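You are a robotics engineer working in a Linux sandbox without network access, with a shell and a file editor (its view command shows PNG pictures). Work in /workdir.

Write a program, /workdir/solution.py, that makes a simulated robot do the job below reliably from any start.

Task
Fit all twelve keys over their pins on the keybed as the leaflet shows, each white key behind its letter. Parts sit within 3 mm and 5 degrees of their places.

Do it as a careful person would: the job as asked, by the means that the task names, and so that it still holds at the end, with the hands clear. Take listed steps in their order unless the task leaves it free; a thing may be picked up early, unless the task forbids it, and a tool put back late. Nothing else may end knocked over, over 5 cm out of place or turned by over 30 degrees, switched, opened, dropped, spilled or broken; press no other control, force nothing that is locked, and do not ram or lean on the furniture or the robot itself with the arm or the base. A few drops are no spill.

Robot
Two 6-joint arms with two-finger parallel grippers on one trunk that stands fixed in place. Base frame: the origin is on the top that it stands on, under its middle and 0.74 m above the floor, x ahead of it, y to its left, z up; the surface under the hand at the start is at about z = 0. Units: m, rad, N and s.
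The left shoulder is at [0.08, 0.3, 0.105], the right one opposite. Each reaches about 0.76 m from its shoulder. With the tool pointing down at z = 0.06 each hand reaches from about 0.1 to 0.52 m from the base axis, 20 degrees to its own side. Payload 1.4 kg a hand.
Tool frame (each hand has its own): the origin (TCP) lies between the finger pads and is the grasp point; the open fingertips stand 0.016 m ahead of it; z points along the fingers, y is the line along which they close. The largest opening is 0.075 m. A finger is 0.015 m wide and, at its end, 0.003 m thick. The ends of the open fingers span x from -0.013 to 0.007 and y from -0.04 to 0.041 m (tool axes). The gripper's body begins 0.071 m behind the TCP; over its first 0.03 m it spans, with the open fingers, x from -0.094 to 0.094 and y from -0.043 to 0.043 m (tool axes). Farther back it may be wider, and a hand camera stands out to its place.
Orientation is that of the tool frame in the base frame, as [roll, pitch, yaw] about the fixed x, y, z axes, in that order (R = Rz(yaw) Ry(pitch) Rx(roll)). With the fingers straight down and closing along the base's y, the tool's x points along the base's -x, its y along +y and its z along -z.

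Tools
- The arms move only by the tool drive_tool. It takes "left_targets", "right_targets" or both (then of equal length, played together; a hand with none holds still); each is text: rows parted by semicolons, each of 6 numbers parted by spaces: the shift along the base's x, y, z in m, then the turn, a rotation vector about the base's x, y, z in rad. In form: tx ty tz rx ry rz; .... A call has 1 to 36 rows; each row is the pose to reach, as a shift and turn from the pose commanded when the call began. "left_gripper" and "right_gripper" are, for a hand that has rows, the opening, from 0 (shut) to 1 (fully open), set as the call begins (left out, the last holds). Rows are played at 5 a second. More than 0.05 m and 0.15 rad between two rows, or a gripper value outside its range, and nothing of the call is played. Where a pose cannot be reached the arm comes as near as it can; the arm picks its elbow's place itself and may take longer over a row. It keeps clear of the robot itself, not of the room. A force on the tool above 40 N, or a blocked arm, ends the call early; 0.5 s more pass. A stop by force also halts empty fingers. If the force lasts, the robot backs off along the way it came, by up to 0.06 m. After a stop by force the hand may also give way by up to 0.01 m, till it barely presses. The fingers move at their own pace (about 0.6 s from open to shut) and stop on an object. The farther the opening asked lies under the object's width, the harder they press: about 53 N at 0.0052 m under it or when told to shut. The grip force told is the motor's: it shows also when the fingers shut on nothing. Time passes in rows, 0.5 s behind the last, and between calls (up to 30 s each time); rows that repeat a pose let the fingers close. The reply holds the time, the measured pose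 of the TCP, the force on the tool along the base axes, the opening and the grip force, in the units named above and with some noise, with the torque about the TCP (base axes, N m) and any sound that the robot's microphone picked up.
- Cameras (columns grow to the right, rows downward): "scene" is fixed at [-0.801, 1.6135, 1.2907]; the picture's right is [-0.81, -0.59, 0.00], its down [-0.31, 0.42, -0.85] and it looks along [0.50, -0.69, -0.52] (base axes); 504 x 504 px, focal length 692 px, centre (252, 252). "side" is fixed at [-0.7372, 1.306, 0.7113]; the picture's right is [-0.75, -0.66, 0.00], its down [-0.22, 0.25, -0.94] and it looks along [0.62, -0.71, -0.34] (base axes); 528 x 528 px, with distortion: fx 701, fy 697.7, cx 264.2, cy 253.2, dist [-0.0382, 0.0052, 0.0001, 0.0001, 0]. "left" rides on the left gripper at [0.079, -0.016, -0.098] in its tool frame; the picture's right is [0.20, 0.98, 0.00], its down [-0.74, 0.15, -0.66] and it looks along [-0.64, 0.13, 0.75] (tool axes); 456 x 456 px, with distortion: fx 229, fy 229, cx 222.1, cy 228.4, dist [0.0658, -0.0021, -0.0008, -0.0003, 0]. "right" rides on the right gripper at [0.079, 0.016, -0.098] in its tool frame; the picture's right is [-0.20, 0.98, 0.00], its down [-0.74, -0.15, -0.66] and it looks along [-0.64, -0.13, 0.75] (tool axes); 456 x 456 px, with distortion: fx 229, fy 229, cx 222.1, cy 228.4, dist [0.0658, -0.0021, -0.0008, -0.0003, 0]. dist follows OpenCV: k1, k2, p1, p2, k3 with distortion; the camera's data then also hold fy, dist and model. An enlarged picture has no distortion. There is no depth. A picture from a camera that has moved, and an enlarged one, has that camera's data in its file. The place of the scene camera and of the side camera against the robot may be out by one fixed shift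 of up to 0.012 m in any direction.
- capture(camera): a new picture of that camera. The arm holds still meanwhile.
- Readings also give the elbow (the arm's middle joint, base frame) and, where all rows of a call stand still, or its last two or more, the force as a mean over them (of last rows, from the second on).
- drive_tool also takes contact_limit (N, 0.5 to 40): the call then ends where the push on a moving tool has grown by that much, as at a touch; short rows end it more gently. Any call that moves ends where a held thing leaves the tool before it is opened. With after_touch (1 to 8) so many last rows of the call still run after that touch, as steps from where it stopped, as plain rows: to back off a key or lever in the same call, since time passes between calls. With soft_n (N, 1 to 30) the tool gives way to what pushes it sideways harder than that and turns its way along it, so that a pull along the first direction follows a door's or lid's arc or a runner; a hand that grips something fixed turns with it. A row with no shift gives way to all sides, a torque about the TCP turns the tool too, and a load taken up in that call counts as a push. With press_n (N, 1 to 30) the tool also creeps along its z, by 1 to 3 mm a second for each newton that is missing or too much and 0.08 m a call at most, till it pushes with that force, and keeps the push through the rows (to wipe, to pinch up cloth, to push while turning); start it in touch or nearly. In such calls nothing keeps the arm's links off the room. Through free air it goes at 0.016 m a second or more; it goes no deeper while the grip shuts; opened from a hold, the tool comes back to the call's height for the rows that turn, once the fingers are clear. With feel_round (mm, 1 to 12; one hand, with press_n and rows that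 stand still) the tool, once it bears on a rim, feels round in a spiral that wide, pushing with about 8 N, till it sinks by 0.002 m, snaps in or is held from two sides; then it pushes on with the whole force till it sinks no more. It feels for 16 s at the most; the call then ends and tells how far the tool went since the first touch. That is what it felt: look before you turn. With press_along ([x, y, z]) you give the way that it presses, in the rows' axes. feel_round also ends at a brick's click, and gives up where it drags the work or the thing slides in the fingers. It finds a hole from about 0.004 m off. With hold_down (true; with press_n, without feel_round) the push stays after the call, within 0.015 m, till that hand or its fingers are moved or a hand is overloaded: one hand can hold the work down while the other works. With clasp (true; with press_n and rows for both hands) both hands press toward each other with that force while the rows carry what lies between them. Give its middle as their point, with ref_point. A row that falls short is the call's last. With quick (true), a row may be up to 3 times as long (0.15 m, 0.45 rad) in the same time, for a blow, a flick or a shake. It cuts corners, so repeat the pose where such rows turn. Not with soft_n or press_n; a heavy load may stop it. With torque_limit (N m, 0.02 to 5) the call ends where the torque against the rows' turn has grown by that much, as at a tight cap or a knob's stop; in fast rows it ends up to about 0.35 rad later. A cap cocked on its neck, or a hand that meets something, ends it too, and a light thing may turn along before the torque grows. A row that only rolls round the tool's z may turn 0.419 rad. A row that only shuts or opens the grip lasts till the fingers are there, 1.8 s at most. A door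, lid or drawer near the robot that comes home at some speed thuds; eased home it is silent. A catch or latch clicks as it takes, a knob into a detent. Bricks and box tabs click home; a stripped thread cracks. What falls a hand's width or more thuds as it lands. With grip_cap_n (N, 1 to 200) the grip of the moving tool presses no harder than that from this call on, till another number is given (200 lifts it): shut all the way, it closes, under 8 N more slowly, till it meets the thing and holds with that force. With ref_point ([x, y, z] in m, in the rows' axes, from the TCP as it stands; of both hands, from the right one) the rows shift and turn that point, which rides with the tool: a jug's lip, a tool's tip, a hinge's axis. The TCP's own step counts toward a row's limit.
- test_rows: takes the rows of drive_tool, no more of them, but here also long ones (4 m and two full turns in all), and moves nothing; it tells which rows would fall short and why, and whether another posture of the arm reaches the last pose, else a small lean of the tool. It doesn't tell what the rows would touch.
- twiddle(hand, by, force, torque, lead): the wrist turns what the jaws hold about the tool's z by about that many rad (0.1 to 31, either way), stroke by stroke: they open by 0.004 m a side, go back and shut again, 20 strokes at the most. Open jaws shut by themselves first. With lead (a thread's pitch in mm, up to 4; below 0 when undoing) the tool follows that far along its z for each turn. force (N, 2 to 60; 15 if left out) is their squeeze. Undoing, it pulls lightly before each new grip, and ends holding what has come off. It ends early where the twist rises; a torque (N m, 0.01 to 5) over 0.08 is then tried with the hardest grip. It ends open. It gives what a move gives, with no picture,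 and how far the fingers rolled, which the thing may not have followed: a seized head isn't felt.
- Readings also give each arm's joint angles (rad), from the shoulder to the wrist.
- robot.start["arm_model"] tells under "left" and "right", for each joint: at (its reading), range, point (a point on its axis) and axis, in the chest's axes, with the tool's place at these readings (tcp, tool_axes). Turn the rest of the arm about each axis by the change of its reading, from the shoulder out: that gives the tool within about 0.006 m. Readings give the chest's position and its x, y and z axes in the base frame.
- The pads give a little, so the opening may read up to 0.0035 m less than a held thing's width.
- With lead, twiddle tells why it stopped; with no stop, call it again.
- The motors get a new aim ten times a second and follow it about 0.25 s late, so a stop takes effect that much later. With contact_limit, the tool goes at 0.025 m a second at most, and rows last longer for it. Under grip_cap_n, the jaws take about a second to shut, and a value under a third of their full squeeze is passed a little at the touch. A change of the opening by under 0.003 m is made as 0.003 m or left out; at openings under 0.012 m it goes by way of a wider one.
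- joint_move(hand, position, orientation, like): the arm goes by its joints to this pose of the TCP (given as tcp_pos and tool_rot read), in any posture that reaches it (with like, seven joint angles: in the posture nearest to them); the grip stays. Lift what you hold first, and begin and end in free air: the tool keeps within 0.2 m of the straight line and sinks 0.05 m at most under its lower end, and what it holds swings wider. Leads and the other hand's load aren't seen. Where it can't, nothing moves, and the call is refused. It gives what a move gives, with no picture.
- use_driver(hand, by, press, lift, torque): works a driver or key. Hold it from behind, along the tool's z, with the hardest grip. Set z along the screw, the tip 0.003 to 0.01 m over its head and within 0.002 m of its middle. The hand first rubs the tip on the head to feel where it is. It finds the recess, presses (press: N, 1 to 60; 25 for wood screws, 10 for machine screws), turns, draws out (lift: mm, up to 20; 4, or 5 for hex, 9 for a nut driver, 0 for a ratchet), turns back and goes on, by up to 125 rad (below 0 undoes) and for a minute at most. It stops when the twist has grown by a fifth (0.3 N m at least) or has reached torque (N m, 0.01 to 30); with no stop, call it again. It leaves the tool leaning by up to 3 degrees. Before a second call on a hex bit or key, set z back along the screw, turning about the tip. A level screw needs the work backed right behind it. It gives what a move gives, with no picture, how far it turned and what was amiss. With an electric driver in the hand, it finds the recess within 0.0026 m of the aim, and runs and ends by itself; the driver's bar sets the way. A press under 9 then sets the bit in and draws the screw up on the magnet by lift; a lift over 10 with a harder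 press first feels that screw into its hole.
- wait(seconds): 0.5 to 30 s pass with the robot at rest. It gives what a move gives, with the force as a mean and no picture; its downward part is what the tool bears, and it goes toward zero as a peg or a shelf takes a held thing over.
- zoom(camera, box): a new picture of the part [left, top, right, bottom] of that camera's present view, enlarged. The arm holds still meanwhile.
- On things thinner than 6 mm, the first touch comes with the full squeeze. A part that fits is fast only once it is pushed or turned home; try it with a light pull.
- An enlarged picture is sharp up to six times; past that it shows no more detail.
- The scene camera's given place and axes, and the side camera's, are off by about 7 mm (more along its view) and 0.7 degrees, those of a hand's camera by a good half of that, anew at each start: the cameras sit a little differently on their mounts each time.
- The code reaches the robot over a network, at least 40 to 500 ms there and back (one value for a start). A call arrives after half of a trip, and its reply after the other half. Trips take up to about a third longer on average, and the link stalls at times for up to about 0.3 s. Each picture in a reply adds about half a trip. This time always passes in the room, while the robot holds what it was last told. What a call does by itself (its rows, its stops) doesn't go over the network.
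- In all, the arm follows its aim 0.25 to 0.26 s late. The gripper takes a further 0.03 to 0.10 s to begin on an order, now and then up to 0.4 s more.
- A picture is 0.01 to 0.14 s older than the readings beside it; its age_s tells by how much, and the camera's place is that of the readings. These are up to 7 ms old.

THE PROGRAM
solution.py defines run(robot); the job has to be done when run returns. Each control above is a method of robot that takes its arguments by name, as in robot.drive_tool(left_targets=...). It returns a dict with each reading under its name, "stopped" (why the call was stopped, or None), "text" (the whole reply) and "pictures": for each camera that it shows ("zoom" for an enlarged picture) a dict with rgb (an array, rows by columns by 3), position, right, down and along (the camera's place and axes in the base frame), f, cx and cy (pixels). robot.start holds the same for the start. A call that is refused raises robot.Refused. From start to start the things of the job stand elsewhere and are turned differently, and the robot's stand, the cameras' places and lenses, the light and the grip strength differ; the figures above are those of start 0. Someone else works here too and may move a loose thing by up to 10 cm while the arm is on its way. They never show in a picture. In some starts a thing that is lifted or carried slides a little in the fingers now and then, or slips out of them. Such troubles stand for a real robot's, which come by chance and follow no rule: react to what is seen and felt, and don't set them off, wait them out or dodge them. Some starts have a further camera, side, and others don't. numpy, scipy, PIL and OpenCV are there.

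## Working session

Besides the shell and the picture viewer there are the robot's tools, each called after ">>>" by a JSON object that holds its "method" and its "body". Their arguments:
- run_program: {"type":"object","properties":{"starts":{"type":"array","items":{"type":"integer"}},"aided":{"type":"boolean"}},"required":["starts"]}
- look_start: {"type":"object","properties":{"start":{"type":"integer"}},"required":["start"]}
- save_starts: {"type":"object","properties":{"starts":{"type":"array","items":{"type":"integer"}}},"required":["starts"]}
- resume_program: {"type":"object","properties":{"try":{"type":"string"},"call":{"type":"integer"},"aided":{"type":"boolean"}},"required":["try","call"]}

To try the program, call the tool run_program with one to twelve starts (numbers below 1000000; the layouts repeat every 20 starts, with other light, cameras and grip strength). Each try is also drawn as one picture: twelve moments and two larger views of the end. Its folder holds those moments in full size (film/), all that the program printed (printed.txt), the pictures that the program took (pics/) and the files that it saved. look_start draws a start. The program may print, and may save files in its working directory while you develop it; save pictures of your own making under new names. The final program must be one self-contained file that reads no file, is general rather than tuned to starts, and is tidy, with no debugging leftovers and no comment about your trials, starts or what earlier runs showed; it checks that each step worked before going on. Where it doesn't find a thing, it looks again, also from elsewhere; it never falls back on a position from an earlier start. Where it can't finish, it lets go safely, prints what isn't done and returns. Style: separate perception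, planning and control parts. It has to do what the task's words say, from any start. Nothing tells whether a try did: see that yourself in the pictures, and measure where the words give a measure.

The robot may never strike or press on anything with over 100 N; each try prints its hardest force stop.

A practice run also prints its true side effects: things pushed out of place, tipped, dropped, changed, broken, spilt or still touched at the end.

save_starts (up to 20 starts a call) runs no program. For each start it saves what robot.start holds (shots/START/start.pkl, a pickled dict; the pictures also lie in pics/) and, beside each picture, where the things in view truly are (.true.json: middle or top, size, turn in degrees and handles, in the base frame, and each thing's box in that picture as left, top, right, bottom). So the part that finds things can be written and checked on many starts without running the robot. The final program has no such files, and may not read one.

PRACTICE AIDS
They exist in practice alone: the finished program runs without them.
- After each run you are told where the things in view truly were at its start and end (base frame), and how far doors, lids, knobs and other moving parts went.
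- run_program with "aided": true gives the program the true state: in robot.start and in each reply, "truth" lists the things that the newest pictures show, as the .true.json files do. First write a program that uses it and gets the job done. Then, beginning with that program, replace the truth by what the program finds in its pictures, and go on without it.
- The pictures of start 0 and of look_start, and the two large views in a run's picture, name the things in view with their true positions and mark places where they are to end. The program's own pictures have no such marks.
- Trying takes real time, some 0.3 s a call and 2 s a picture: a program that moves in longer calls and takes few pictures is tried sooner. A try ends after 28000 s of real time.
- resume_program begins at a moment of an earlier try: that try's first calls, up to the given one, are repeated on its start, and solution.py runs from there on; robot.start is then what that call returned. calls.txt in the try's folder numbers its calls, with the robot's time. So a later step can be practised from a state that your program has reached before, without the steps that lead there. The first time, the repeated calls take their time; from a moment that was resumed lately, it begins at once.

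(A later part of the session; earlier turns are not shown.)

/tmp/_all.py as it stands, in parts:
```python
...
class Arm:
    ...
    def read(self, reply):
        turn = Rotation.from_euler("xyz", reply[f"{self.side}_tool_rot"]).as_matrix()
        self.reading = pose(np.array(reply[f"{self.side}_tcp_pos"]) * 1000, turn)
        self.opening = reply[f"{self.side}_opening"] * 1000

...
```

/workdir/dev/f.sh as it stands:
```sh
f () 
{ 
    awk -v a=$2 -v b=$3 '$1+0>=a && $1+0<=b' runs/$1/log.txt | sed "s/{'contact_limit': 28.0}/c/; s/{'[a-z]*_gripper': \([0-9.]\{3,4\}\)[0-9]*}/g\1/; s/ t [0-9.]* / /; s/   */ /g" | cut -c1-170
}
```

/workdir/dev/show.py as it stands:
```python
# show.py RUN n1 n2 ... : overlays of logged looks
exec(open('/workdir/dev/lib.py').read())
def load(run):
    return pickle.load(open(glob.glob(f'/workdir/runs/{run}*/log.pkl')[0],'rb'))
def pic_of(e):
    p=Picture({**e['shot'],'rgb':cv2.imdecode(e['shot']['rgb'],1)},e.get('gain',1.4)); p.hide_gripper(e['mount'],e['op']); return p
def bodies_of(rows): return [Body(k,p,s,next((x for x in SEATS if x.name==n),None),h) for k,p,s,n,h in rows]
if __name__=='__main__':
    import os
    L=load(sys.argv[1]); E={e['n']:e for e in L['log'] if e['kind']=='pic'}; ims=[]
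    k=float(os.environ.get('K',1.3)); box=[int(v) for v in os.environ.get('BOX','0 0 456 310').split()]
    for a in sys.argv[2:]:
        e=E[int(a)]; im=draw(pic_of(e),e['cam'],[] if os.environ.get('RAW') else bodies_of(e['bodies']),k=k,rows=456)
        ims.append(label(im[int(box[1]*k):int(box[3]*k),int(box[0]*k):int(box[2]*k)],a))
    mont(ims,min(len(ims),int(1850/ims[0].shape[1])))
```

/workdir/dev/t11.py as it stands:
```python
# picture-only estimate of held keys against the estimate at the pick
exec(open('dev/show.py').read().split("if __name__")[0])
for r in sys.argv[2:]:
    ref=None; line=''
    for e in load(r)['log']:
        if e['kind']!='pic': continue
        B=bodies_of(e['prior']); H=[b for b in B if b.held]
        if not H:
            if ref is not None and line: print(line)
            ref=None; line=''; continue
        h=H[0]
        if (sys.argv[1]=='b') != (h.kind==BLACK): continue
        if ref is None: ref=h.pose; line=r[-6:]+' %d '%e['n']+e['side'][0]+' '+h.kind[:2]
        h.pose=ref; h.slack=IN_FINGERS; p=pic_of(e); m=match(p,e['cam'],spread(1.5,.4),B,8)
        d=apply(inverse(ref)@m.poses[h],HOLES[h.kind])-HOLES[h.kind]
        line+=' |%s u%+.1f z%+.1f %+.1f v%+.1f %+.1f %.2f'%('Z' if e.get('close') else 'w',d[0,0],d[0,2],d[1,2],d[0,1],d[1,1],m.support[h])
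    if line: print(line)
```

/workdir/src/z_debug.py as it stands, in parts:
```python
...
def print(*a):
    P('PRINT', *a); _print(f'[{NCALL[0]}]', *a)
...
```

>>> {"method": "run_program", "body": {"starts": [0,1,9,10]}}

```text
start 0: the program ran to its end; ended at 888 s after 420 calls; force stops 0; side effects: none; picture: runs/013_start0/film.png
truly, at the start (base frame, m): white piano key middle [0.385, 0.368, 0.022], turned -180.0 degrees; white piano key middle [0.33, -0.128, 0.022], turned 0.0 degrees; white piano key middle [0.22, 0.368, 0.022], turned -180.0 degrees; white piano key middle [0.44, -0.128, 0.022], turned 0.0 degrees; white piano key middle [0.495, 0.368, 0.022], turned -180.0 degrees; white piano key middle [0.33, 0.368, 0.022], turned -180.0 degrees; white piano key middle [0.275, -0.128, 0.022], turned 0.0 degrees; black piano key middle [0.275, 0.343, 0.028], turned -180.0 degrees; black piano key middle [0.44, 0.343, 0.028], turned -180.0 degrees; black piano key middle [0.22, -0.103, 0.028], turned 0.0 degrees; black piano key middle [0.385, -0.103, 0.028], turned 0.0 degrees; black piano key middle [0.495, -0.103, 0.028], turned 0.0 degrees; keybed frame middle [0.382, 0.12, 0.03], turned -90.0 degrees; keybed kit board middle [0.345, 0.12, 0.006], turned -90.0 degrees; keybed leaflet middle [0.636, 0.131, 0.133], turned -89.0 degrees; address label middle [0.32, -0.61, 0.075], turned -90.0 degrees
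truly, at the end (base frame, m): white piano key middle [0.388, 0.19, 0.044], turned -90.0 degrees; white piano key middle [0.388, 0.167, 0.044], turned -90.0 degrees; white piano key middle [0.387, 0.144, 0.044], turned -90.0 degrees; white piano key middle [0.388, 0.12, 0.044], turned -90.0 degrees; white piano key middle [0.387, 0.097, 0.044], turned -90.0 degrees; white piano key middle [0.387, 0.073, 0.044], turned -90.0 degrees; white piano key middle [0.387, 0.05, 0.044], turned -90.0 degrees; black piano key middle [0.412, 0.181, 0.05], turned -90.0 degrees; black piano key middle [0.412, 0.153, 0.05], turned -91.0 degrees; black piano key middle [0.412, 0.085, 0.05], turned -90.0 degrees; black piano key middle [0.412, 0.112, 0.05], turned -90.0 degrees; black piano key middle [0.495, -0.103, 0.028], turned 0.0 degrees; keybed frame middle [0.382, 0.12, 0.03], turned -90.0 degrees; keybed kit board middle [0.345, 0.12, 0.006], turned -90.0 degrees; address label middle [0.32, -0.61, 0.075], turned -90.0 degrees; label feeder middle [0.346, -0.61, 0.038], turned -90.0 degrees
[419] Key A sharp: no hand can bring key A sharp to its seat.
[419] Key A sharp: no hand can bring key A sharp to its seat.
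[419] Key A sharp: no hand can bring key A sharp to its seat.
[419] Key A sharp: no hand can bring key A sharp to its seat.
[419] Key A sharp: no hand can bring key A sharp to its seat.
calls 420

start 1: the program ran to its end; ended at 770 s after 398 calls; force stops 0; side effects: none; picture: runs/013_start1/film.png
truly, at the start (base frame, m): white piano key middle [0.385, 0.318, 0.022], turned -180.0 degrees; white piano key middle [0.33, -0.178, 0.022], turned 0.0 degrees; white piano key middle [0.22, 0.318, 0.022], turned -180.0 degrees; white piano key middle [0.44, -0.178, 0.022], turned 0.0 degrees; white piano key middle [0.495, 0.318, 0.022], turned -180.0 degrees; white piano key middle [0.33, 0.318, 0.022], turned -180.0 degrees; white piano key middle [0.275, -0.178, 0.022], turned 0.0 degrees; black piano key middle [0.275, 0.293, 0.028], turned -180.0 degrees; black piano key middle [0.44, 0.293, 0.028], turned -180.0 degrees; black piano key middle [0.22, -0.153, 0.028], turned 0.0 degrees; black piano key middle [0.385, -0.153, 0.028], turned 0.0 degrees; black piano key middle [0.495, -0.153, 0.028], turned 0.0 degrees; keybed frame middle [0.382, 0.07, 0.03], turned -90.0 degrees; keybed kit board middle [0.345, 0.07, 0.006], turned -90.0 degrees; keybed leaflet middle [0.63, 0.098, 0.133], turned -90.0 degrees; address label middle [0.32, -0.66, 0.075], turned -90.0 degrees
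truly, at the end (base frame, m): white piano key middle [0.388, 0.14, 0.044], turned -90.0 degrees; white piano key middle [0.388, 0.117, 0.044], turned -90.0 degrees; white piano key middle [0.388, 0.094, 0.044], turned -90.0 degrees; white piano key middle [0.387, 0.07, 0.044], turned -90.0 degrees; white piano key middle [0.388, 0.046, 0.044], turned -90.0 degrees; white piano key middle [0.388, 0.023, 0.044], turned -90.0 degrees; white piano key middle [0.388, 0.0, 0.044], turned -90.0 degrees; black piano key middle [0.412, 0.132, 0.05], turned -90.0 degrees; black piano key middle [0.412, 0.103, 0.05], turned -90.0 degrees; black piano key middle [0.412, 0.035, 0.05], turned -90.0 degrees; black piano key middle [0.412, 0.062, 0.05], turned -90.0 degrees; black piano key middle [0.412, 0.008, 0.05], turned -90.0 degrees; keybed frame middle [0.382, 0.07, 0.03], turned -90.0 degrees; keybed kit board middle [0.345, 0.07, 0.006], turned -90.0 degrees; solid state drive middle [0.235, -0.381, -0.209], turned 0.0 degrees; address label middle [0.32, -0.66, 0.075], turned -90.0 degrees
[396] Key A sharp doesn't sit right.
calls 398

start 9: the program ran to its end; ended at 567 s after 361 calls; force stops 0; side effects: none; picture: runs/013_start9/film.png
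truly, at the start (base frame, m): white piano key middle [0.385, 0.318, 0.022], turned -180.0 degrees; white piano key middle [0.33, -0.178, 0.022], turned 0.0 degrees; white piano key middle [0.22, 0.318, 0.022], turned -180.0 degrees; white piano key middle [0.44, -0.178, 0.022], turned 0.0 degrees; white piano key middle [0.495, 0.318, 0.022], turned -180.0 degrees; white piano key middle [0.33, 0.318, 0.022], turned -180.0 degrees; white piano key middle [0.275, -0.178, 0.022], turned 0.0 degrees; black piano key middle [0.275, 0.293, 0.028], turned -180.0 degrees; black piano key middle [0.44, 0.293, 0.028], turned -180.0 degrees; black piano key middle [0.22, -0.153, 0.028], turned 0.0 degrees; black piano key middle [0.385, -0.153, 0.028], turned 0.0 degrees; black piano key middle [0.495, -0.153, 0.028], turned 0.0 degrees; keybed frame middle [0.382, 0.07, 0.03], turned -90.0 degrees; keybed kit board middle [0.345, 0.07, 0.006], turned -90.0 degrees; keybed leaflet middle [0.63, 0.07, 0.133], turned -90.0 degrees; label feeder middle [0.346, -0.66, 0.038], turned -90.0 degrees
truly, at the end (base frame, m): white piano key middle [0.388, 0.141, 0.044], turned -90.0 degrees; white piano key middle [0.388, 0.117, 0.044], turned -90.0 degrees; white piano key middle [0.388, 0.094, 0.044], turned -90.0 degrees; white piano key middle [0.388, 0.07, 0.044], turned -90.0 degrees; white piano key middle [0.388, 0.046, 0.044], turned -90.0 degrees; white piano key middle [0.388, 0.023, 0.044], turned -90.0 degrees; white piano key middle [0.388, 0.0, 0.044], turned -90.0 degrees; black piano key middle [0.412, 0.131, 0.05], turned -90.0 degrees; black piano key middle [0.412, 0.102, 0.05], turned -90.0 degrees; black piano key middle [0.412, 0.035, 0.05], turned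 -90.0 degrees; black piano key middle [0.412, 0.062, 0.05], turned -90.0 degrees; black piano key middle [0.412, 0.008, 0.05], turned -90.0 degrees; keybed frame middle [0.382, 0.07, 0.03], turned -90.0 degrees; keybed kit board middle [0.345, 0.07, 0.006], turned -90.0 degrees; label feeder middle [0.346, -0.66, 0.038], turned -90.0 degrees; blue patch lead middle [0.255, 0.689, 0.003]
calls 361

start 10: the program ran to its end; ended at 648 s after 363 calls; force stops 0; side effects: none; picture: runs/013_start10/film.png
truly, at the start (base frame, m): white piano key middle [0.385, 0.318, 0.022], turned -180.0 degrees; white piano key middle [0.33, -0.178, 0.022], turned 0.0 degrees; white piano key middle [0.22, 0.318, 0.022], turned -180.0 degrees; white piano key middle [0.44, -0.178, 0.022], turned 0.0 degrees; white piano key middle [0.495, 0.318, 0.022], turned -180.0 degrees; white piano key middle [0.33, 0.318, 0.022], turned -180.0 degrees; white piano key middle [0.275, -0.178, 0.022], turned 0.0 degrees; black piano key middle [0.275, 0.293, 0.028], turned -180.0 degrees; black piano key middle [0.44, 0.293, 0.028], turned -180.0 degrees; black piano key middle [0.22, -0.153, 0.028], turned 0.0 degrees; black piano key middle [0.385, -0.153, 0.028], turned 0.0 degrees; black piano key middle [0.495, -0.153, 0.028], turned 0.0 degrees; keybed frame middle [0.382, 0.07, 0.03], turned -90.0 degrees; keybed kit board middle [0.345, 0.07, 0.006], turned -90.0 degrees; keybed leaflet middle [0.63, 0.07, 0.133], turned -90.0 degrees; address label middle [0.32, -0.66, 0.075], turned -90.0 degrees
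truly, at the end (base frame, m): white piano key middle [0.388, 0.14, 0.044], turned -90.0 degrees; white piano key middle [0.388, 0.117, 0.044], turned -90.0 degrees; white piano key middle [0.388, 0.094, 0.044], turned -90.0 degrees; white piano key middle [0.388, 0.07, 0.044], turned -90.0 degrees; white piano key middle [0.388, 0.047, 0.044], turned -90.0 degrees; white piano key middle [0.388, 0.023, 0.044], turned -90.0 degrees; white piano key middle [0.387, 0.0, 0.044], turned -90.0 degrees; black piano key middle [0.412, 0.131, 0.05], turned -90.0 degrees; black piano key middle [0.412, 0.103, 0.05], turned -90.0 degrees; black piano key middle [0.412, 0.035, 0.05], turned -90.0 degrees; black piano key middle [0.412, 0.062, 0.05], turned -90.0 degrees; black piano key middle [0.412, 0.008, 0.05], turned -90.0 degrees; keybed frame middle [0.382, 0.07, 0.03], turned -90.0 degrees; keybed kit board middle [0.345, 0.07, 0.006], turned -90.0 degrees; address label middle [0.32, -0.66, 0.075], turned -90.0 degrees; label feeder middle [0.346, -0.66, 0.038], turned -90.0 degrees
calls 363
```

```bash
cd /workdir; source dev/f.sh; f 013_start1 384 398; grep -H GONE runs/013*/log.txt | cut -c1-200; for r in 0 1 9 10; do grep -E "CHECK" -A2 runs/013_start$r/log.txt | grep "holes" | awk '{printf "%s %s %s|%s %s %s  ",$4,$5,$6,$7,$8,$9} END {print ""}'; done; K=2 python dev/show.py 013_start1 393 396
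```

```text
 384 drive r 4 (0.2 -0.2 22.0 0.5 -0.5 0.0) F (-1 -2 -2) op 10.1 
 385 look r 1.8s (-0.4 0.0 -0.5 -0.0 -0.0 0.0) ke:591/0.87 bl:40/0.40 bl:61/0.61 *bl:60/0.98 hand (-54.8 -0.0 -19.8 -0.2 20.7 0.2)
 385 ALIGN right (356 -14 45) (359 -15 40) 1.3
 385 holes off (2.71 -1.34 -5.34) (2.70 -1.12 -4.73)
 386 drive r 5 (-2.8 0.7 0.6 -0.7 0.7 -0.1) c F (1 1 1) op 10.1 
 387 look r 1.6s (0.8 -0.5 -0.0 -0.0 -0.0 -0.1) ke:603/0.91 bl:41/0.38 bl:62/0.58 *bl:61/0.96 hand (-54.8 0.0 -19.8 -0.2 20.7 0.2)
 387 holes off (1.68 -1.08 -1.20) (1.67 -1.46 -1.08)
 388 drive r 5 (-1.2 0.9 0.5 0.1 0.1 0.2) c F (1 0 1) op 10.1 
 389 look r 1.6s (-0.4 0.1 0.1 0.0 -0.0 0.1) ke:610/0.91 bl:42/0.44 bl:66/0.61 *bl:60/0.98 hand (-54.8 -0.0 -19.8 -0.2 20.7 0.2)
 389 holes off (0.97 -0.69 -1.51) (0.97 -0.64 -1.47)
 389 ALIGN right (356 -14 36) (357 -15 43) 1.0
 389 holes off (0.97 -0.69 7.79) (0.97 -0.64 7.83)
 390 drive r 4 (-0.6 0.2 -8.7 0.0 0.0 0.0) c F (2 1 1) op 10.1 
 391 look r 1.7s (0.2 -0.6 0.1 0.0 0.1 0.1) ke:590/0.79 bl:39/0.41 E:51/0.64 bl:60/0.55 G:49/0.56 *bl:51/0.84 hand (-54.8 -0.1 -19.8 -0.2 20.7 0.1)
 391 holes off (0.63 -0.66 -0.45) (0.63 -0.60 -0.67)
 392 drive r 8 (-0.4 0.6 -15.2 0.0 -0.1 0.0) c F (1 3 3) op 10.1 
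 393 look r 1.7s (0.1 -0.2 0.5 0.1 0.2 0.1) ke:524/0.90 bl:57/0.49 bl:55/0.65 *bl:28/0.85 hand (-54.8 -0.0 -19.8 -0.2 20.7 0.2)
 393 holes off (-1.61 -0.08 1.29) (-1.61 0.07 1.10)
 393 RELEASE right 18.0
 394 drive r 4 (0.0 0.0 0.0 0.0 0.0 0.0) g0.24 F (2 1 2) op 18.1 
 395 drive r 4 (0.1 -0.0 21.1 0.0 -0.0 0.0) F (-1 -2 -2) op 18.1 
 395 CHECK right black(415 -14 38)
 396 look r 1.8s (-0.6 -0.6 -0.4 0.1 -0.1 0.1) ke:615/0.86 bl:41/0.38 bl:64/0.60 G:49/0.68 bl:40/0.69 
 396 holes off (-0.45 -0.25 0.00) (-0.51 0.07 3.14)
 396 PRINT Key A sharp doesn't sit right.
 397 drive r 2 (-0.3 -0.5 1.2 0.0 0.1 0.0) F (1 0 -0) op 18.1 
 398 drive r 18 (-92.3 -307.3 46.5 1.2 21.4 0.0) F (-5 2 -4) op 18.1 
(0.48 0.05 -0.66)|(0.46 0.37 -0.35)  (0.34 0.60 -0.19)|(0.34 0.38 -0.22)  (-0.19 0.18 -0.25)|(-0.20 -0.01 0.27)  (0.13 -0.38 -0.44)|(0.14 -0.43 -0.36)  (-0.34 0.21 -0.38)|(-0.34 0.02 0.15)  (-0.02 0.06 -0.40)|(-0.02 -0.21 -0.38)  (-0.37 -0.41 -0.62)|(-0.37 -0.31 -0.23)  (-0.21 0.72 0.82)|(-0.22 0.82 -0.32)  (-0.37 0.48 1.36)|(-0.38 0.53 0.04)  (-0.09 0.19 1.06)|(-0.09 0.06 -0.08)  (0.01 0.01 1.02)|(0.01 -0.07 0.05)  
(0.22 0.52 -0.21)|(0.21 0.56 -0.25)  (0.15 0.46 -0.08)|(0.15 0.63 -0.21)  (0.29 0.01 -0.65)|(0.28 -0.09 0.46)  (-0.11 -0.42 -0.50)|(-0.13 0.09 -0.07)  (0.18 0.23 -0.27)|(0.19 -0.03 -0.54)  (0.12 0.17 0.01)|(0.12 0.17 0.18)  (0.17 -0.49 -0.26)|(0.18 -0.34 0.31)  (-0.43 -0.08 1.60)|(-0.44 -0.24 0.07)  (-0.21 -0.64 1.10)|(-0.22 -0.73 -0.14)  (-0.40 -0.42 1.35)|(-0.41 -0.62 0.14)  (-0.13 -0.12 0.38)|(-0.13 0.04 -0.08)  (-0.45 -0.25 0.00)|(-0.51 0.07 3.14)  
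(-0.21 0.20 0.21)|(-0.22 0.53 -0.02)  (0.21 -0.02 -0.16)|(0.20 0.72 0.05)  (0.22 0.26 0.06)|(0.21 -0.08 0.13)  (0.22 -0.38 -0.07)|(0.21 -0.07 -0.03)  (-0.32 -0.36 0.23)|(-0.32 0.12 0.30)  (0.07 0.01 0.15)|(0.07 0.11 0.20)  (-0.12 -0.15 -0.11)|(-0.12 -0.08 0.25)  (-0.57 0.45 1.52)|(-0.58 0.37 0.09)  (-0.28 0.02 0.48)|(-0.29 -0.20 -0.19)  (-0.34 0.62 0.42)|(-0.35 0.75 0.15)  (-0.16 -0.23 0.08)|(-0.16 -0.11 -0.45)  (0.20 -0.17 -0.04)|(0.20 -0.41 -0.46)  
(0.38 0.35 -0.37)|(0.38 0.34 -0.14)  (0.40 0.57 -0.29)|(0.40 0.45 -0.34)  (0.41 0.14 -0.58)|(0.40 -0.07 -0.21)  (0.24 -0.30 -0.63)|(0.23 -0.11 -0.17)  (0.18 0.09 -0.38)|(0.19 -0.18 -0.05)  (0.34 0.06 -0.66)|(0.33 -0.07 -0.25)  (-0.54 -0.22 -0.77)|(-0.53 0.00 -0.20)  (-0.25 0.54 0.75)|(-0.25 0.49 -0.28)  (-0.08 0.58 0.29)|(-0.08 0.57 -0.39)  (-0.52 -0.19 -0.10)|(-0.52 0.05 -0.40)  (-0.07 -0.07 0.21)|(-0.07 -0.28 -0.18)  (-0.26 -0.27 0.11)|(-0.26 -0.42 -0.25)  Traceback (most recent call last):
  File "/workdir/dev/show.py", line 13, in <module>
    e=E[int(a)]; im=draw(pic_of(e),e['cam'],[] if os.environ.get('RAW') else bodies_of(e['bodies']),k=k,rows=456)
      ~^^^^^^^^
KeyError: 393
```

View /workdir/runs/013_start1/film.png

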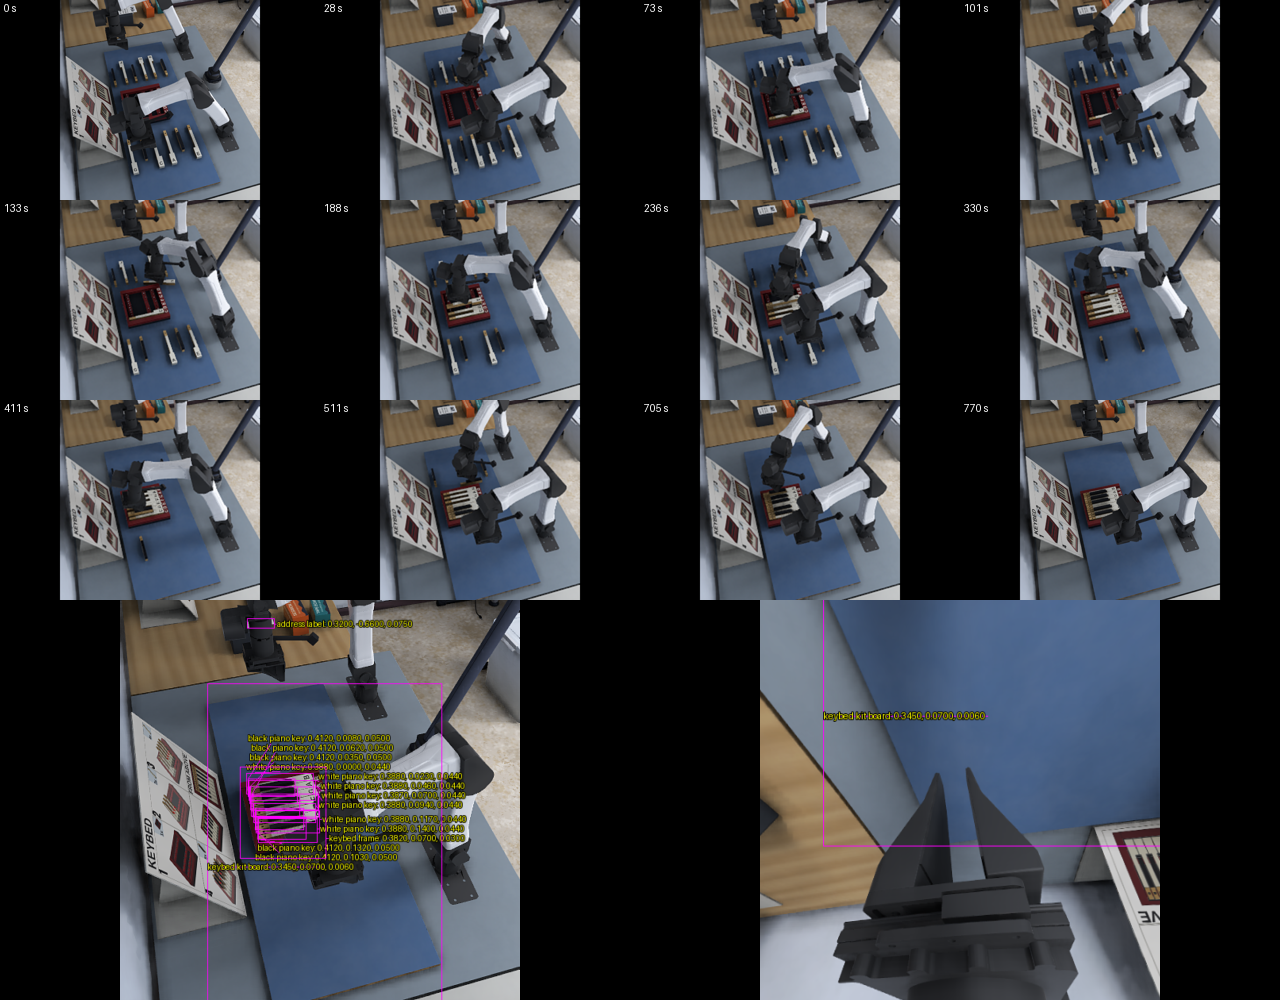

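View /workdir/pics/m.png

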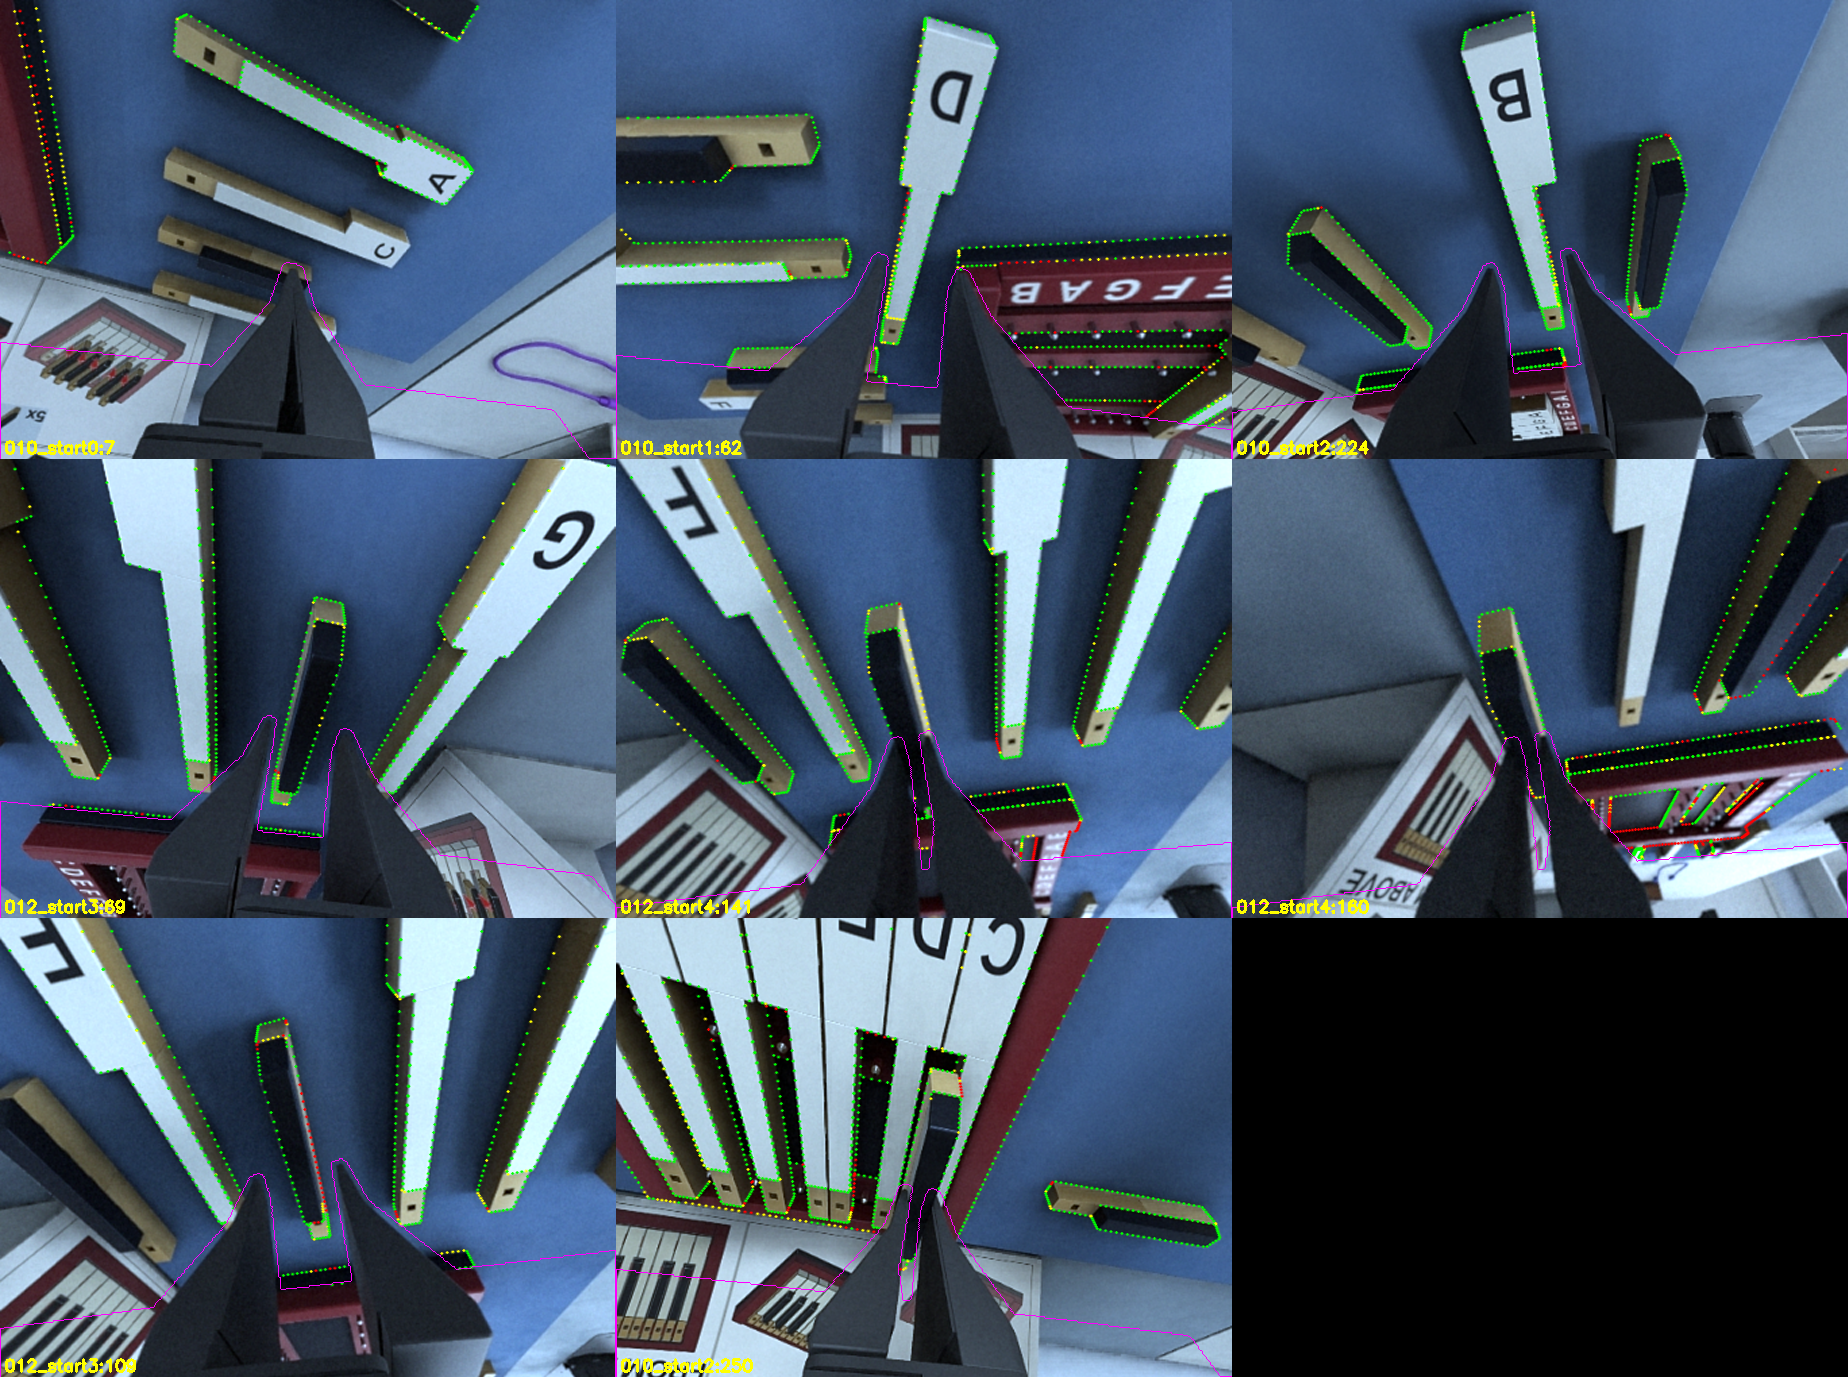

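```bash
cd /workdir; sed -i "s#glob.glob(f'/workdir/runs/{run}\*/log.pkl')\[0\]#f'/workdir/runs/{run}/log.pkl'#" dev/show.py; source dev/f.sh; cat > dev/ins.py <<'EOF'
# one line per insertion: calls, attempts, errors before the push and after it
import sys,re
for r in sys.argv[1:]:
    L=open(f'/workdir/runs/{r}/log.txt').read().split('\n'); out=[]; cur=None
    for i,l in enumerate(L):
        w=l.split()
        if len(w)<2: continue
        if w[1]=='INSERT': cur=dict(name=w[2][0]+':'+w[3]+('#' if len(w)>4 else ''),n=int(w[0]),al=0,ends=[],pre=None,last=None)
        if cur and w[1]=='ALIGN': cur['al']+=1
        if cur and w[1]=='holes':
            v=[float(x) for x in re.findall(r'-?\d+\.\d+',l)]
            nxt=L[i+1].split()[1] if i+1<len(L) else ''
            if cur['al']%2==0 and cur['al'] and (nxt=='RELEASE' or (nxt=='drive' and 'contact' not in L[i+1])): cur['ends'].append('[%+.1f %+.1f>%+.1f %+.1f z%.1f %.1f]'%(cur['last'][0],cur['last'][1],v[0],v[1],v[2],v[5]))
            cur['last']=v
        if cur and w[1] in('CHECK','RECOVER'): out.append('%s %d %s'%(cur['name'],int(w[0])-cur['n'],''.join(cur['ends']))); cur=None
    print(r); print('\n'.join('  '+' '.join(out[i:i+3]) for i in range(0,len(out),3)))
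EOF
python dev/ins.py 013_start0 013_start1 013_start9 013_start10; K=2 BOX="80 40 380 310" python dev/show.py 013_start1 383 393 396
```

```text
013_start0
  l:C 15 [-0.3 -0.3>+0.5 -0.4 z0.9 1.1] l:D 12 [+0.4 +0.0>+0.3 +0.3 z0.3 0.4] l:E 26 [-0.2 -1.1>-0.6 +0.1 z1.9 2.2]
  l:F 13 [-0.4 -0.6>+0.1 -0.5 z5.6 5.6] l:G 18 [+0.4 +0.4>-0.5 -0.2 z0.2 -1.2] l:A 13 [+0.5 +0.6>-0.2 -0.3 z0.9 0.8]
  r:B 19 [-0.6 +0.4>+0.2 +0.2 z-0.1 0.5] l:C# 16 [+0.2 -0.9>-0.5 +0.5 z1.2 1.5] l:D# 19 [-0.5 -0.8>-0.4 +0.1 z1.4 1.8]
  l:F# 15 [-0.1 +0.0>-0.1 +0.0 z0.7 0.7] l:G# 14 [-0.0 +0.2>-0.0 -0.1 z0.6 0.8]
013_start1
  l:C 9 [+0.5 -0.5>+0.2 +0.2 z2.1 2.4] l:D 15 [+0.6 +0.3>+0.3 +0.3 z0.5 0.3] l:E 12 [-0.3 +0.3>+0.1 -0.5 z0.7 0.4]
  r:F 13 [-0.9 +0.0>-0.7 +0.1 z5.9 6.0] l:G 15 [+0.5 -0.3>-0.1 -0.3 z2.7 3.8] l:A 10 [-0.3 +0.5>+0.2 -0.1 z0.6 0.4]
  r:B 12 [-0.5 +0.3>+0.5 -0.3 z1.6 2.1] l:C# 12 [+0.8 +0.0>-0.2 +0.3 z0.5 0.4] l:D# 11 [+0.1 -0.5>-0.3 -0.0 z0.5 0.4]
  l:F# 12 [+0.6 -0.0>-0.4 -0.0 z0.7 0.2] r:G# 13 [+0.3 -0.4>-0.2 -0.0 z0.2 -0.0] r:A# 54 [-0.2 -0.4>-0.1 -0.3 z13.4 14.2][+0.2 -0.5>+0.3 -0.4 z12.6 13.4][+0.2 -0.3>+2.6 +0.2 z12.4 13.7][+0.6 -0.7>-1.6 -0.1 z1.3 1.1]
013_start9
  l:C 11 [+0.4 -0.4>-0.2 +0.1 z3.7 3.9] l:D 15 [+0.5 -0.7>+0.0 -0.2 z0.1 0.2] l:E 12 [-0.4 -0.3>+0.2 -0.3 z0.2 0.6]
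  r:F 15 [-0.0 +0.1>+0.1 +0.4 z6.0 6.4] l:G 13 [-0.7 -0.2>-0.3 -0.5 z0.2 0.7] l:A 13 [-0.1 +0.3>-0.1 -0.3 z0.7 1.4]
  r:B 15 [-0.8 +0.2>-0.1 +0.1 z0.4 0.1] l:C# 12 [+0.4 -0.6>-0.3 -0.3 z1.0 1.3] l:D# 12 [-0.4 -0.6>-0.4 -0.6 z1.1 1.2]
  r:F# 23 [-0.0 +2.3>+0.0 +0.4 z0.7 0.8] r:G# 15 [-0.7 +0.7>-0.9 +0.2 z0.9 0.8] r:A# 12 [-0.0 +0.2>-0.2 +0.1 z0.7 1.3]
013_start10
  l:C 17 [-0.6 +0.1>+0.5 +0.6 z2.2 2.9] l:D 13 [+0.7 +0.5>+0.3 +0.2 z-0.1 0.4] l:E 10 [-0.5 -0.5>+0.1 -0.5 z0.3 0.4]
  r:F 49 [-0.5 +1.2>-0.4 +1.3 z18.4 20.4][-0.7 -1.3>+0.1 -0.7 z5.0 5.7] l:G 11 [-0.3 +0.1>+0.1 -0.3 z0.3 0.9] l:A 13 [-0.0 -0.5>+0.0 -0.6 z0.9 2.0]
  r:B 13 [-0.8 -0.0>-0.8 -0.0 z2.5 2.2] l:C# 12 [-0.9 -0.2>-0.6 +0.0 z1.1 1.2] l:D# 11 [+0.2 -0.1>-0.6 +0.1 z1.3 0.9]
  r:F# 19 [-1.5 -0.5>-0.6 -0.0 z1.8 2.1] r:G# 21 [-0.8 +0.3>-0.7 +0.4 z1.0 1.2] r:A# 10 [-0.3 +0.5>-0.5 +0.1 z0.0 -0.0]
```

View /workdir/pics/m.png

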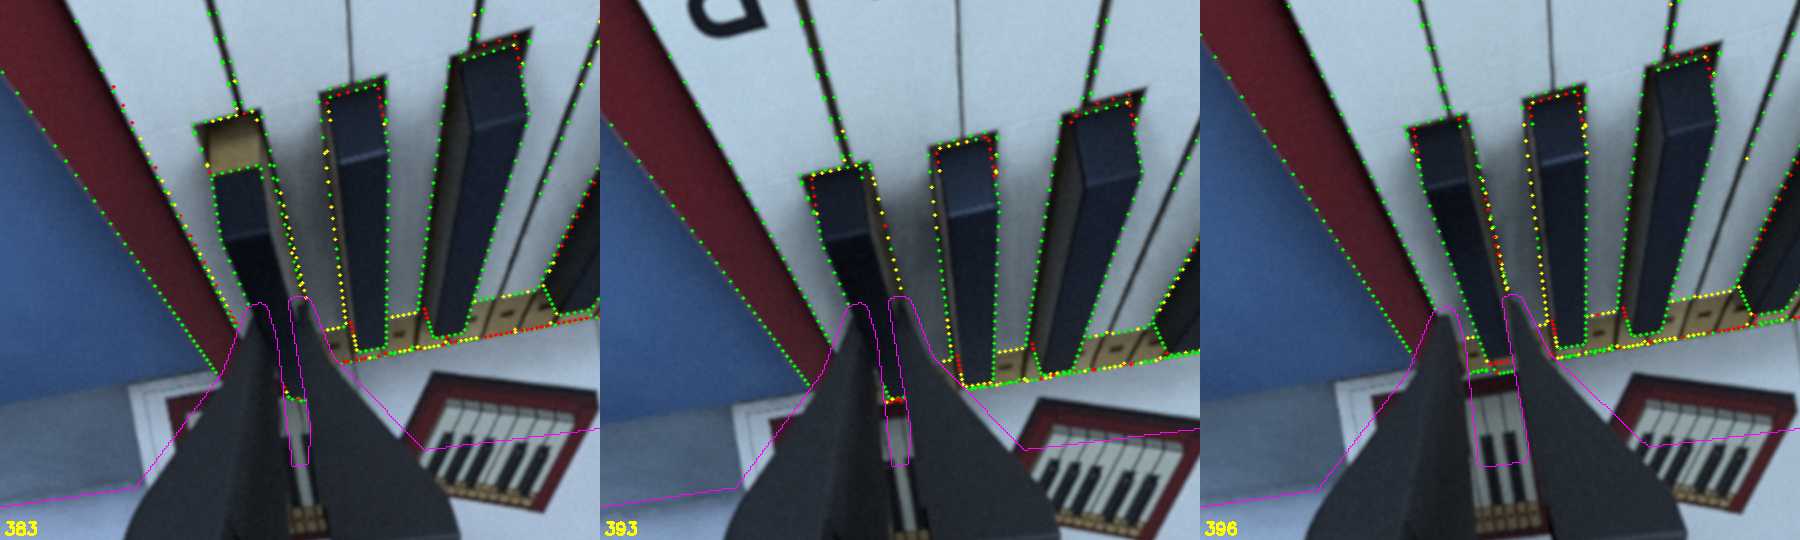

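```bash
cd /workdir; source dev/f.sh; f 013_start1 332 352; python dev/t11.py b 013_start0 013_start1 013_start9 013_start10 | cut -d'|' -f1-4
```

```text
 332 look r 3.9s (0.4 -0.7 -1.2 -0.3 -0.1 -0.4) ke:743/0.90 bl:26/0.68 A:98/0.86 E:88/0.96 bl:24/0.68 G:24/0.91 B:123/0.98 bl:46/0.76 bl:53/0.93 +bl:134/0.94 
 332 PICK right black(497 -176 16) (45 0 39)
 333 drive r 18 (120.6 -90.6 -51.6 15.7 -5.3 56.1) g0.42 F (-14 -3 -5) op 32.0 
 334 look r 1.3s (1.4 -1.9 0.7 -0.1 -0.3 0.1) ke:182/0.88 bl:111/0.99 
 335 drive r 6 (0.1 -1.1 -20.7 0.1 0.2 -0.1) c F (0 1 1) op 32.0 
 336 look r 1.6s (-0.4 -0.3 -0.0 -0.1 -0.1 0.1) ke:102/0.78 bl:111/0.97 
 337 drive r 2 (-0.8 -0.4 -1.1 0.1 0.2 0.1) c F (1 1 0) op 32.0 
 338 look r 1.3s (-0.4 -0.1 -0.2 -0.1 -0.0 0.1) ke:108/0.77 bl:110/0.99 
 339 drive r 4 (0.0 0.0 0.0 0.0 0.0 0.0) g0.0 F (-3 -1 -0) op 10.1 
 340 drive r 7 (0.1 0.3 42.1 -0.0 0.1 0.0) F (-4 -0 -3) op 10.1 
 341 look r 1.7s (-0.7 0.6 0.7 -0.3 -0.0 0.1) ke:475/0.92 *bl:63/0.98 hand (-54.4 -0.1 -20.9 -0.2 20.4 0.1)
 341 INSERT right A sharp
 342 drive r 27 (-93.5 171.2 21.3 -3.4 -3.0 -90.0) F (0 -1 -0) op 10.1 
 343 look r 1.8s (-1.1 1.0 -1.0 0.1 -0.1 0.1) ke:608/0.92 bl:50/0.50 bl:65/0.69 *bl:63/0.98 hand (-54.5 -0.1 -20.9 -0.2 20.3 0.1)
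 343 ALIGN right (358 -14 45) (357 -14 59) 1.3
 343 holes off (-0.58 -0.17 13.56) (-0.58 0.29 13.18)
 344 drive r 7 (0.5 -0.7 -16.3 0.1 0.0 -0.1) c F (3 3 1) op 10.1 
 345 look r 1.7s (-0.5 -0.0 -0.2 -0.0 -0.1 0.0) ke:602/0.91 bl:43/0.43 bl:69/0.58 *bl:57/0.94 hand (-54.5 -0.1 -20.9 -0.2 20.3 0.1)
 345 holes off (-1.01 0.21 -2.42) (-1.01 0.66 -2.69)
 346 drive r 5 (0.6 -0.3 1.0 0.1 -0.0 -0.1) c F (3 3 1) op 10.1 
 347 look r 2.0s (-0.5 0.2 -0.3 -0.0 -0.0 0.1) ke:608/0.92 bl:45/0.41 bl:68/0.62 *bl:57/0.98 hand (-54.5 -0.1 -20.9 -0.2 20.3 0.1)
 347 holes off (-1.01 0.36 -1.11) (-1.01 0.44 -1.00)
 347 ALIGN right (358 -14 36) (357 -14 44) 1.0
 347 holes off (-1.01 0.36 8.19) (-1.01 0.44 8.30)
 348 drive r 5 (0.7 -0.6 -9.1 -0.0 0.1 -0.1) c F (1 1 -0) op 10.1 
 349 look r 1.9s (0.4 -0.4 0.1 0.1 0.2 0.1) ke:590/0.80 bl:40/0.40 E:56/0.64 bl:61/0.55 G:50/0.68 D:25/0.55 *bl:45/0.90 hand (-54.4 -0.1 -20.9 -0.1 20.3 0.1)
 349 holes off (-0.88 0.47 -1.72) (-0.88 0.57 -1.83)
 350 drive r 5 (0.2 -0.2 0.6 -0.1 -0.1 -0.0) c F (1 1 -0) op 10.1 
 351 look r 2.0s (-0.2 -0.0 -0.0 0.1 0.0 0.1) ke:612/0.85 bl:41/0.38 E:58/0.64 bl:64/0.55 *bl:29/0.85 hand (-55.5 0.2 -18.2 -0.3 21.4 0.3)
 351 holes off (-2.04 1.52 2.44) (-2.06 1.88 1.02)
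 352 drive r 4 (1.3 -1.2 -1.7 0.0 -1.0 -0.2) c F (3 3 0) op 10.1 
start0 259 l bl |w u-0.7 z+2.6 +1.6 v+0.2 +0.1 0.98 |w u-0.7 z+2.4 +1.4 v+0.3 +0.3 0.97 |w u-0.7 z+2.4 +1.4 v+0.3 +0.3 0.97 
start0 286 l bl |w u-0.8 z+2.2 +1.3 v+0.0 -0.1 0.98 |w u-0.9 z+2.2 +1.5 v+0.1 +0.0 0.98 |w u-0.8 z+2.2 +1.3 v+0.1 -0.1 0.98 
start0 318 r bl |w u-0.5 z+1.5 +0.6 v-0.2 -0.3 0.98 |w u-0.5 z+1.2 +0.6 v-0.2 -0.1 0.98
start0 336 l bl |w u-0.6 z+2.2 +1.5 v-0.1 -0.4 0.98 |w u-0.9 z+2.8 +1.8 v-0.0 -0.4 0.98 |w u-0.9 z+2.7 +1.5 v+0.0 -0.3 0.98 
start0 363 r bl |w u-0.8 z+1.3 +0.4 v+0.0 +0.0 0.98 |w u-0.8 z+1.1 +0.3 v-0.1 +0.0 0.98
start0 381 l bl |w u-0.7 z+1.5 +0.6 v+0.3 +0.0 0.95 |w u-0.6 z+1.3 +0.5 v+0.4 +0.4 0.97 |w u-0.5 z+1.3 +0.4 v+0.3 +0.1 0.97 
start1 205 l bl |w u-0.3 z+2.2 +1.2 v+0.2 +0.4 0.98 |w u-0.6 z+2.6 +0.9 v+0.2 +0.4 0.98 |w u-0.6 z+2.6 +1.0 v+0.2 +0.5 0.98 
start1 229 l bl |w u-0.2 z+2.3 +1.3 v+0.3 +0.3 0.98 |w u-0.4 z+2.7 +1.4 v+0.1 -0.0 0.95 |w u-0.6 z+3.0 +1.4 v+0.1 +0.0 0.98 
start1 252 r bl |w u-0.7 z+1.1 +0.2 v+0.2 +0.2 0.98 |w u-0.8 z+0.8 -0.2 v+0.1 +0.2 0.98
start1 270 l bl |w u-1.0 z+1.9 +0.6 v-0.3 -0.4 0.98 |w u-1.1 z+2.1 +0.5 v-0.1 -0.1 0.98 |w u-1.1 z+2.3 +0.8 v-0.1 -0.2 0.98 
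start1 294 r bl |w u-0.3 z+0.1 -0.5 v-0.2 -0.4 0.98 |w u-0.6 z+0.4 +0.1 v-0.1 -0.4 0.87 |w u-0.8 z+0.5 -0.1 v-0.1 -0.1 0.90 
start1 341 r bl |w u-0.1 z+0.5 -0.4 v-0.1 +0.0 0.98 |w u-0.2 z+0.5 -0.0 v-0.0 -0.0 0.98 |w u-0.3 z+0.7 +0.1 v-0.0 +0.1 0.91 
start9 217 l bl |w u-0.5 z+1.4 +0.1 v+0.1 +0.3 0.98 |w u-0.6 z+1.3 -0.4 v+0.1 +0.4 0.98 |w u-0.6 z+1.4 -0.1 v+0.1 +0.4 0.98 
start9 238 l bl |w u-0.1 z+3.0 +1.0 v-0.2 -0.2 0.98 |w u+0.3 z+2.2 +0.9 v-0.1 -0.1 0.98 |w u-0.3 z+3.0 +0.5 v-0.1 -0.2 0.98 
start9 262 r bl |w u+0.1 z-0.1 -0.6 v+0.3 +0.4 0.96 |w u-0.1 z-0.1 -0.9 v+0.3 +0.2 0.93 |w u-0.1 z-0.2 -0.9 v+0.2 +0.1 0.98 
start9 300 r bl |w u-0.1 z-0.0 -0.6 v-0.0 -0.3 0.98 |w u-0.1 z-0.1 -0.1 v-0.1 -0.3 0.94 |w u-0.4 z+0.1 -0.0 v-0.0 -0.3 0.98 
start9 347 r bl |w u-0.1 z+0.1 -0.1 v+0.0 -0.1 0.98 |w u-0.3 z+0.0 -0.3 v+0.0 -0.1 0.95 |w u-0.3 z+0.1 -0.6 v-0.0 -0.3 0.95 
tart10 246 l bl |w u-0.5 z+2.0 +1.7 v-0.0 +0.0 0.98 |w u-0.6 z+1.9 +1.6 v+0.1 +0.1 0.98 |w u-0.4 z+1.7 +1.6 v+0.1 +0.1 0.98 
tart10 269 l bl |w u-0.9 z+2.0 +1.1 v-0.4 -0.7 0.96 |w u-1.0 z+2.1 +1.1 v-0.3 -0.6 0.98 |w u-1.0 z+2.1 +1.0 v-0.2 -0.5 0.98 
tart10 290 r bl |w u+0.4 z+0.1 -1.0 v-0.3 -0.8 0.96 |w u+0.5 z-0.1 -0.5 v-0.3 -0.7 0.83 |w u+0.5 z-0.2 -0.6 v-0.3 -0.8 0.90 
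tart10 317 r bl |w u-0.4 z+1.1 +0.4 v+0.5 +0.4 0.96 |w u+0.0 z+0.3 +0.3 v+0.3 +0.2 0.98 |w u-0.1 z+0.5 +0.4 v+0.2 +0.3 0.98 
tart10 350 r bl |w u-0.1 z+0.1 -0.7 v+0.5 +0.5 0.85 |w u-0.2 z+0.4 +0.5 v+0.4 +0.4 0.92 |w u-0.6 z+0.8 +0.7 v+0.3 +0.4 0.85 
```

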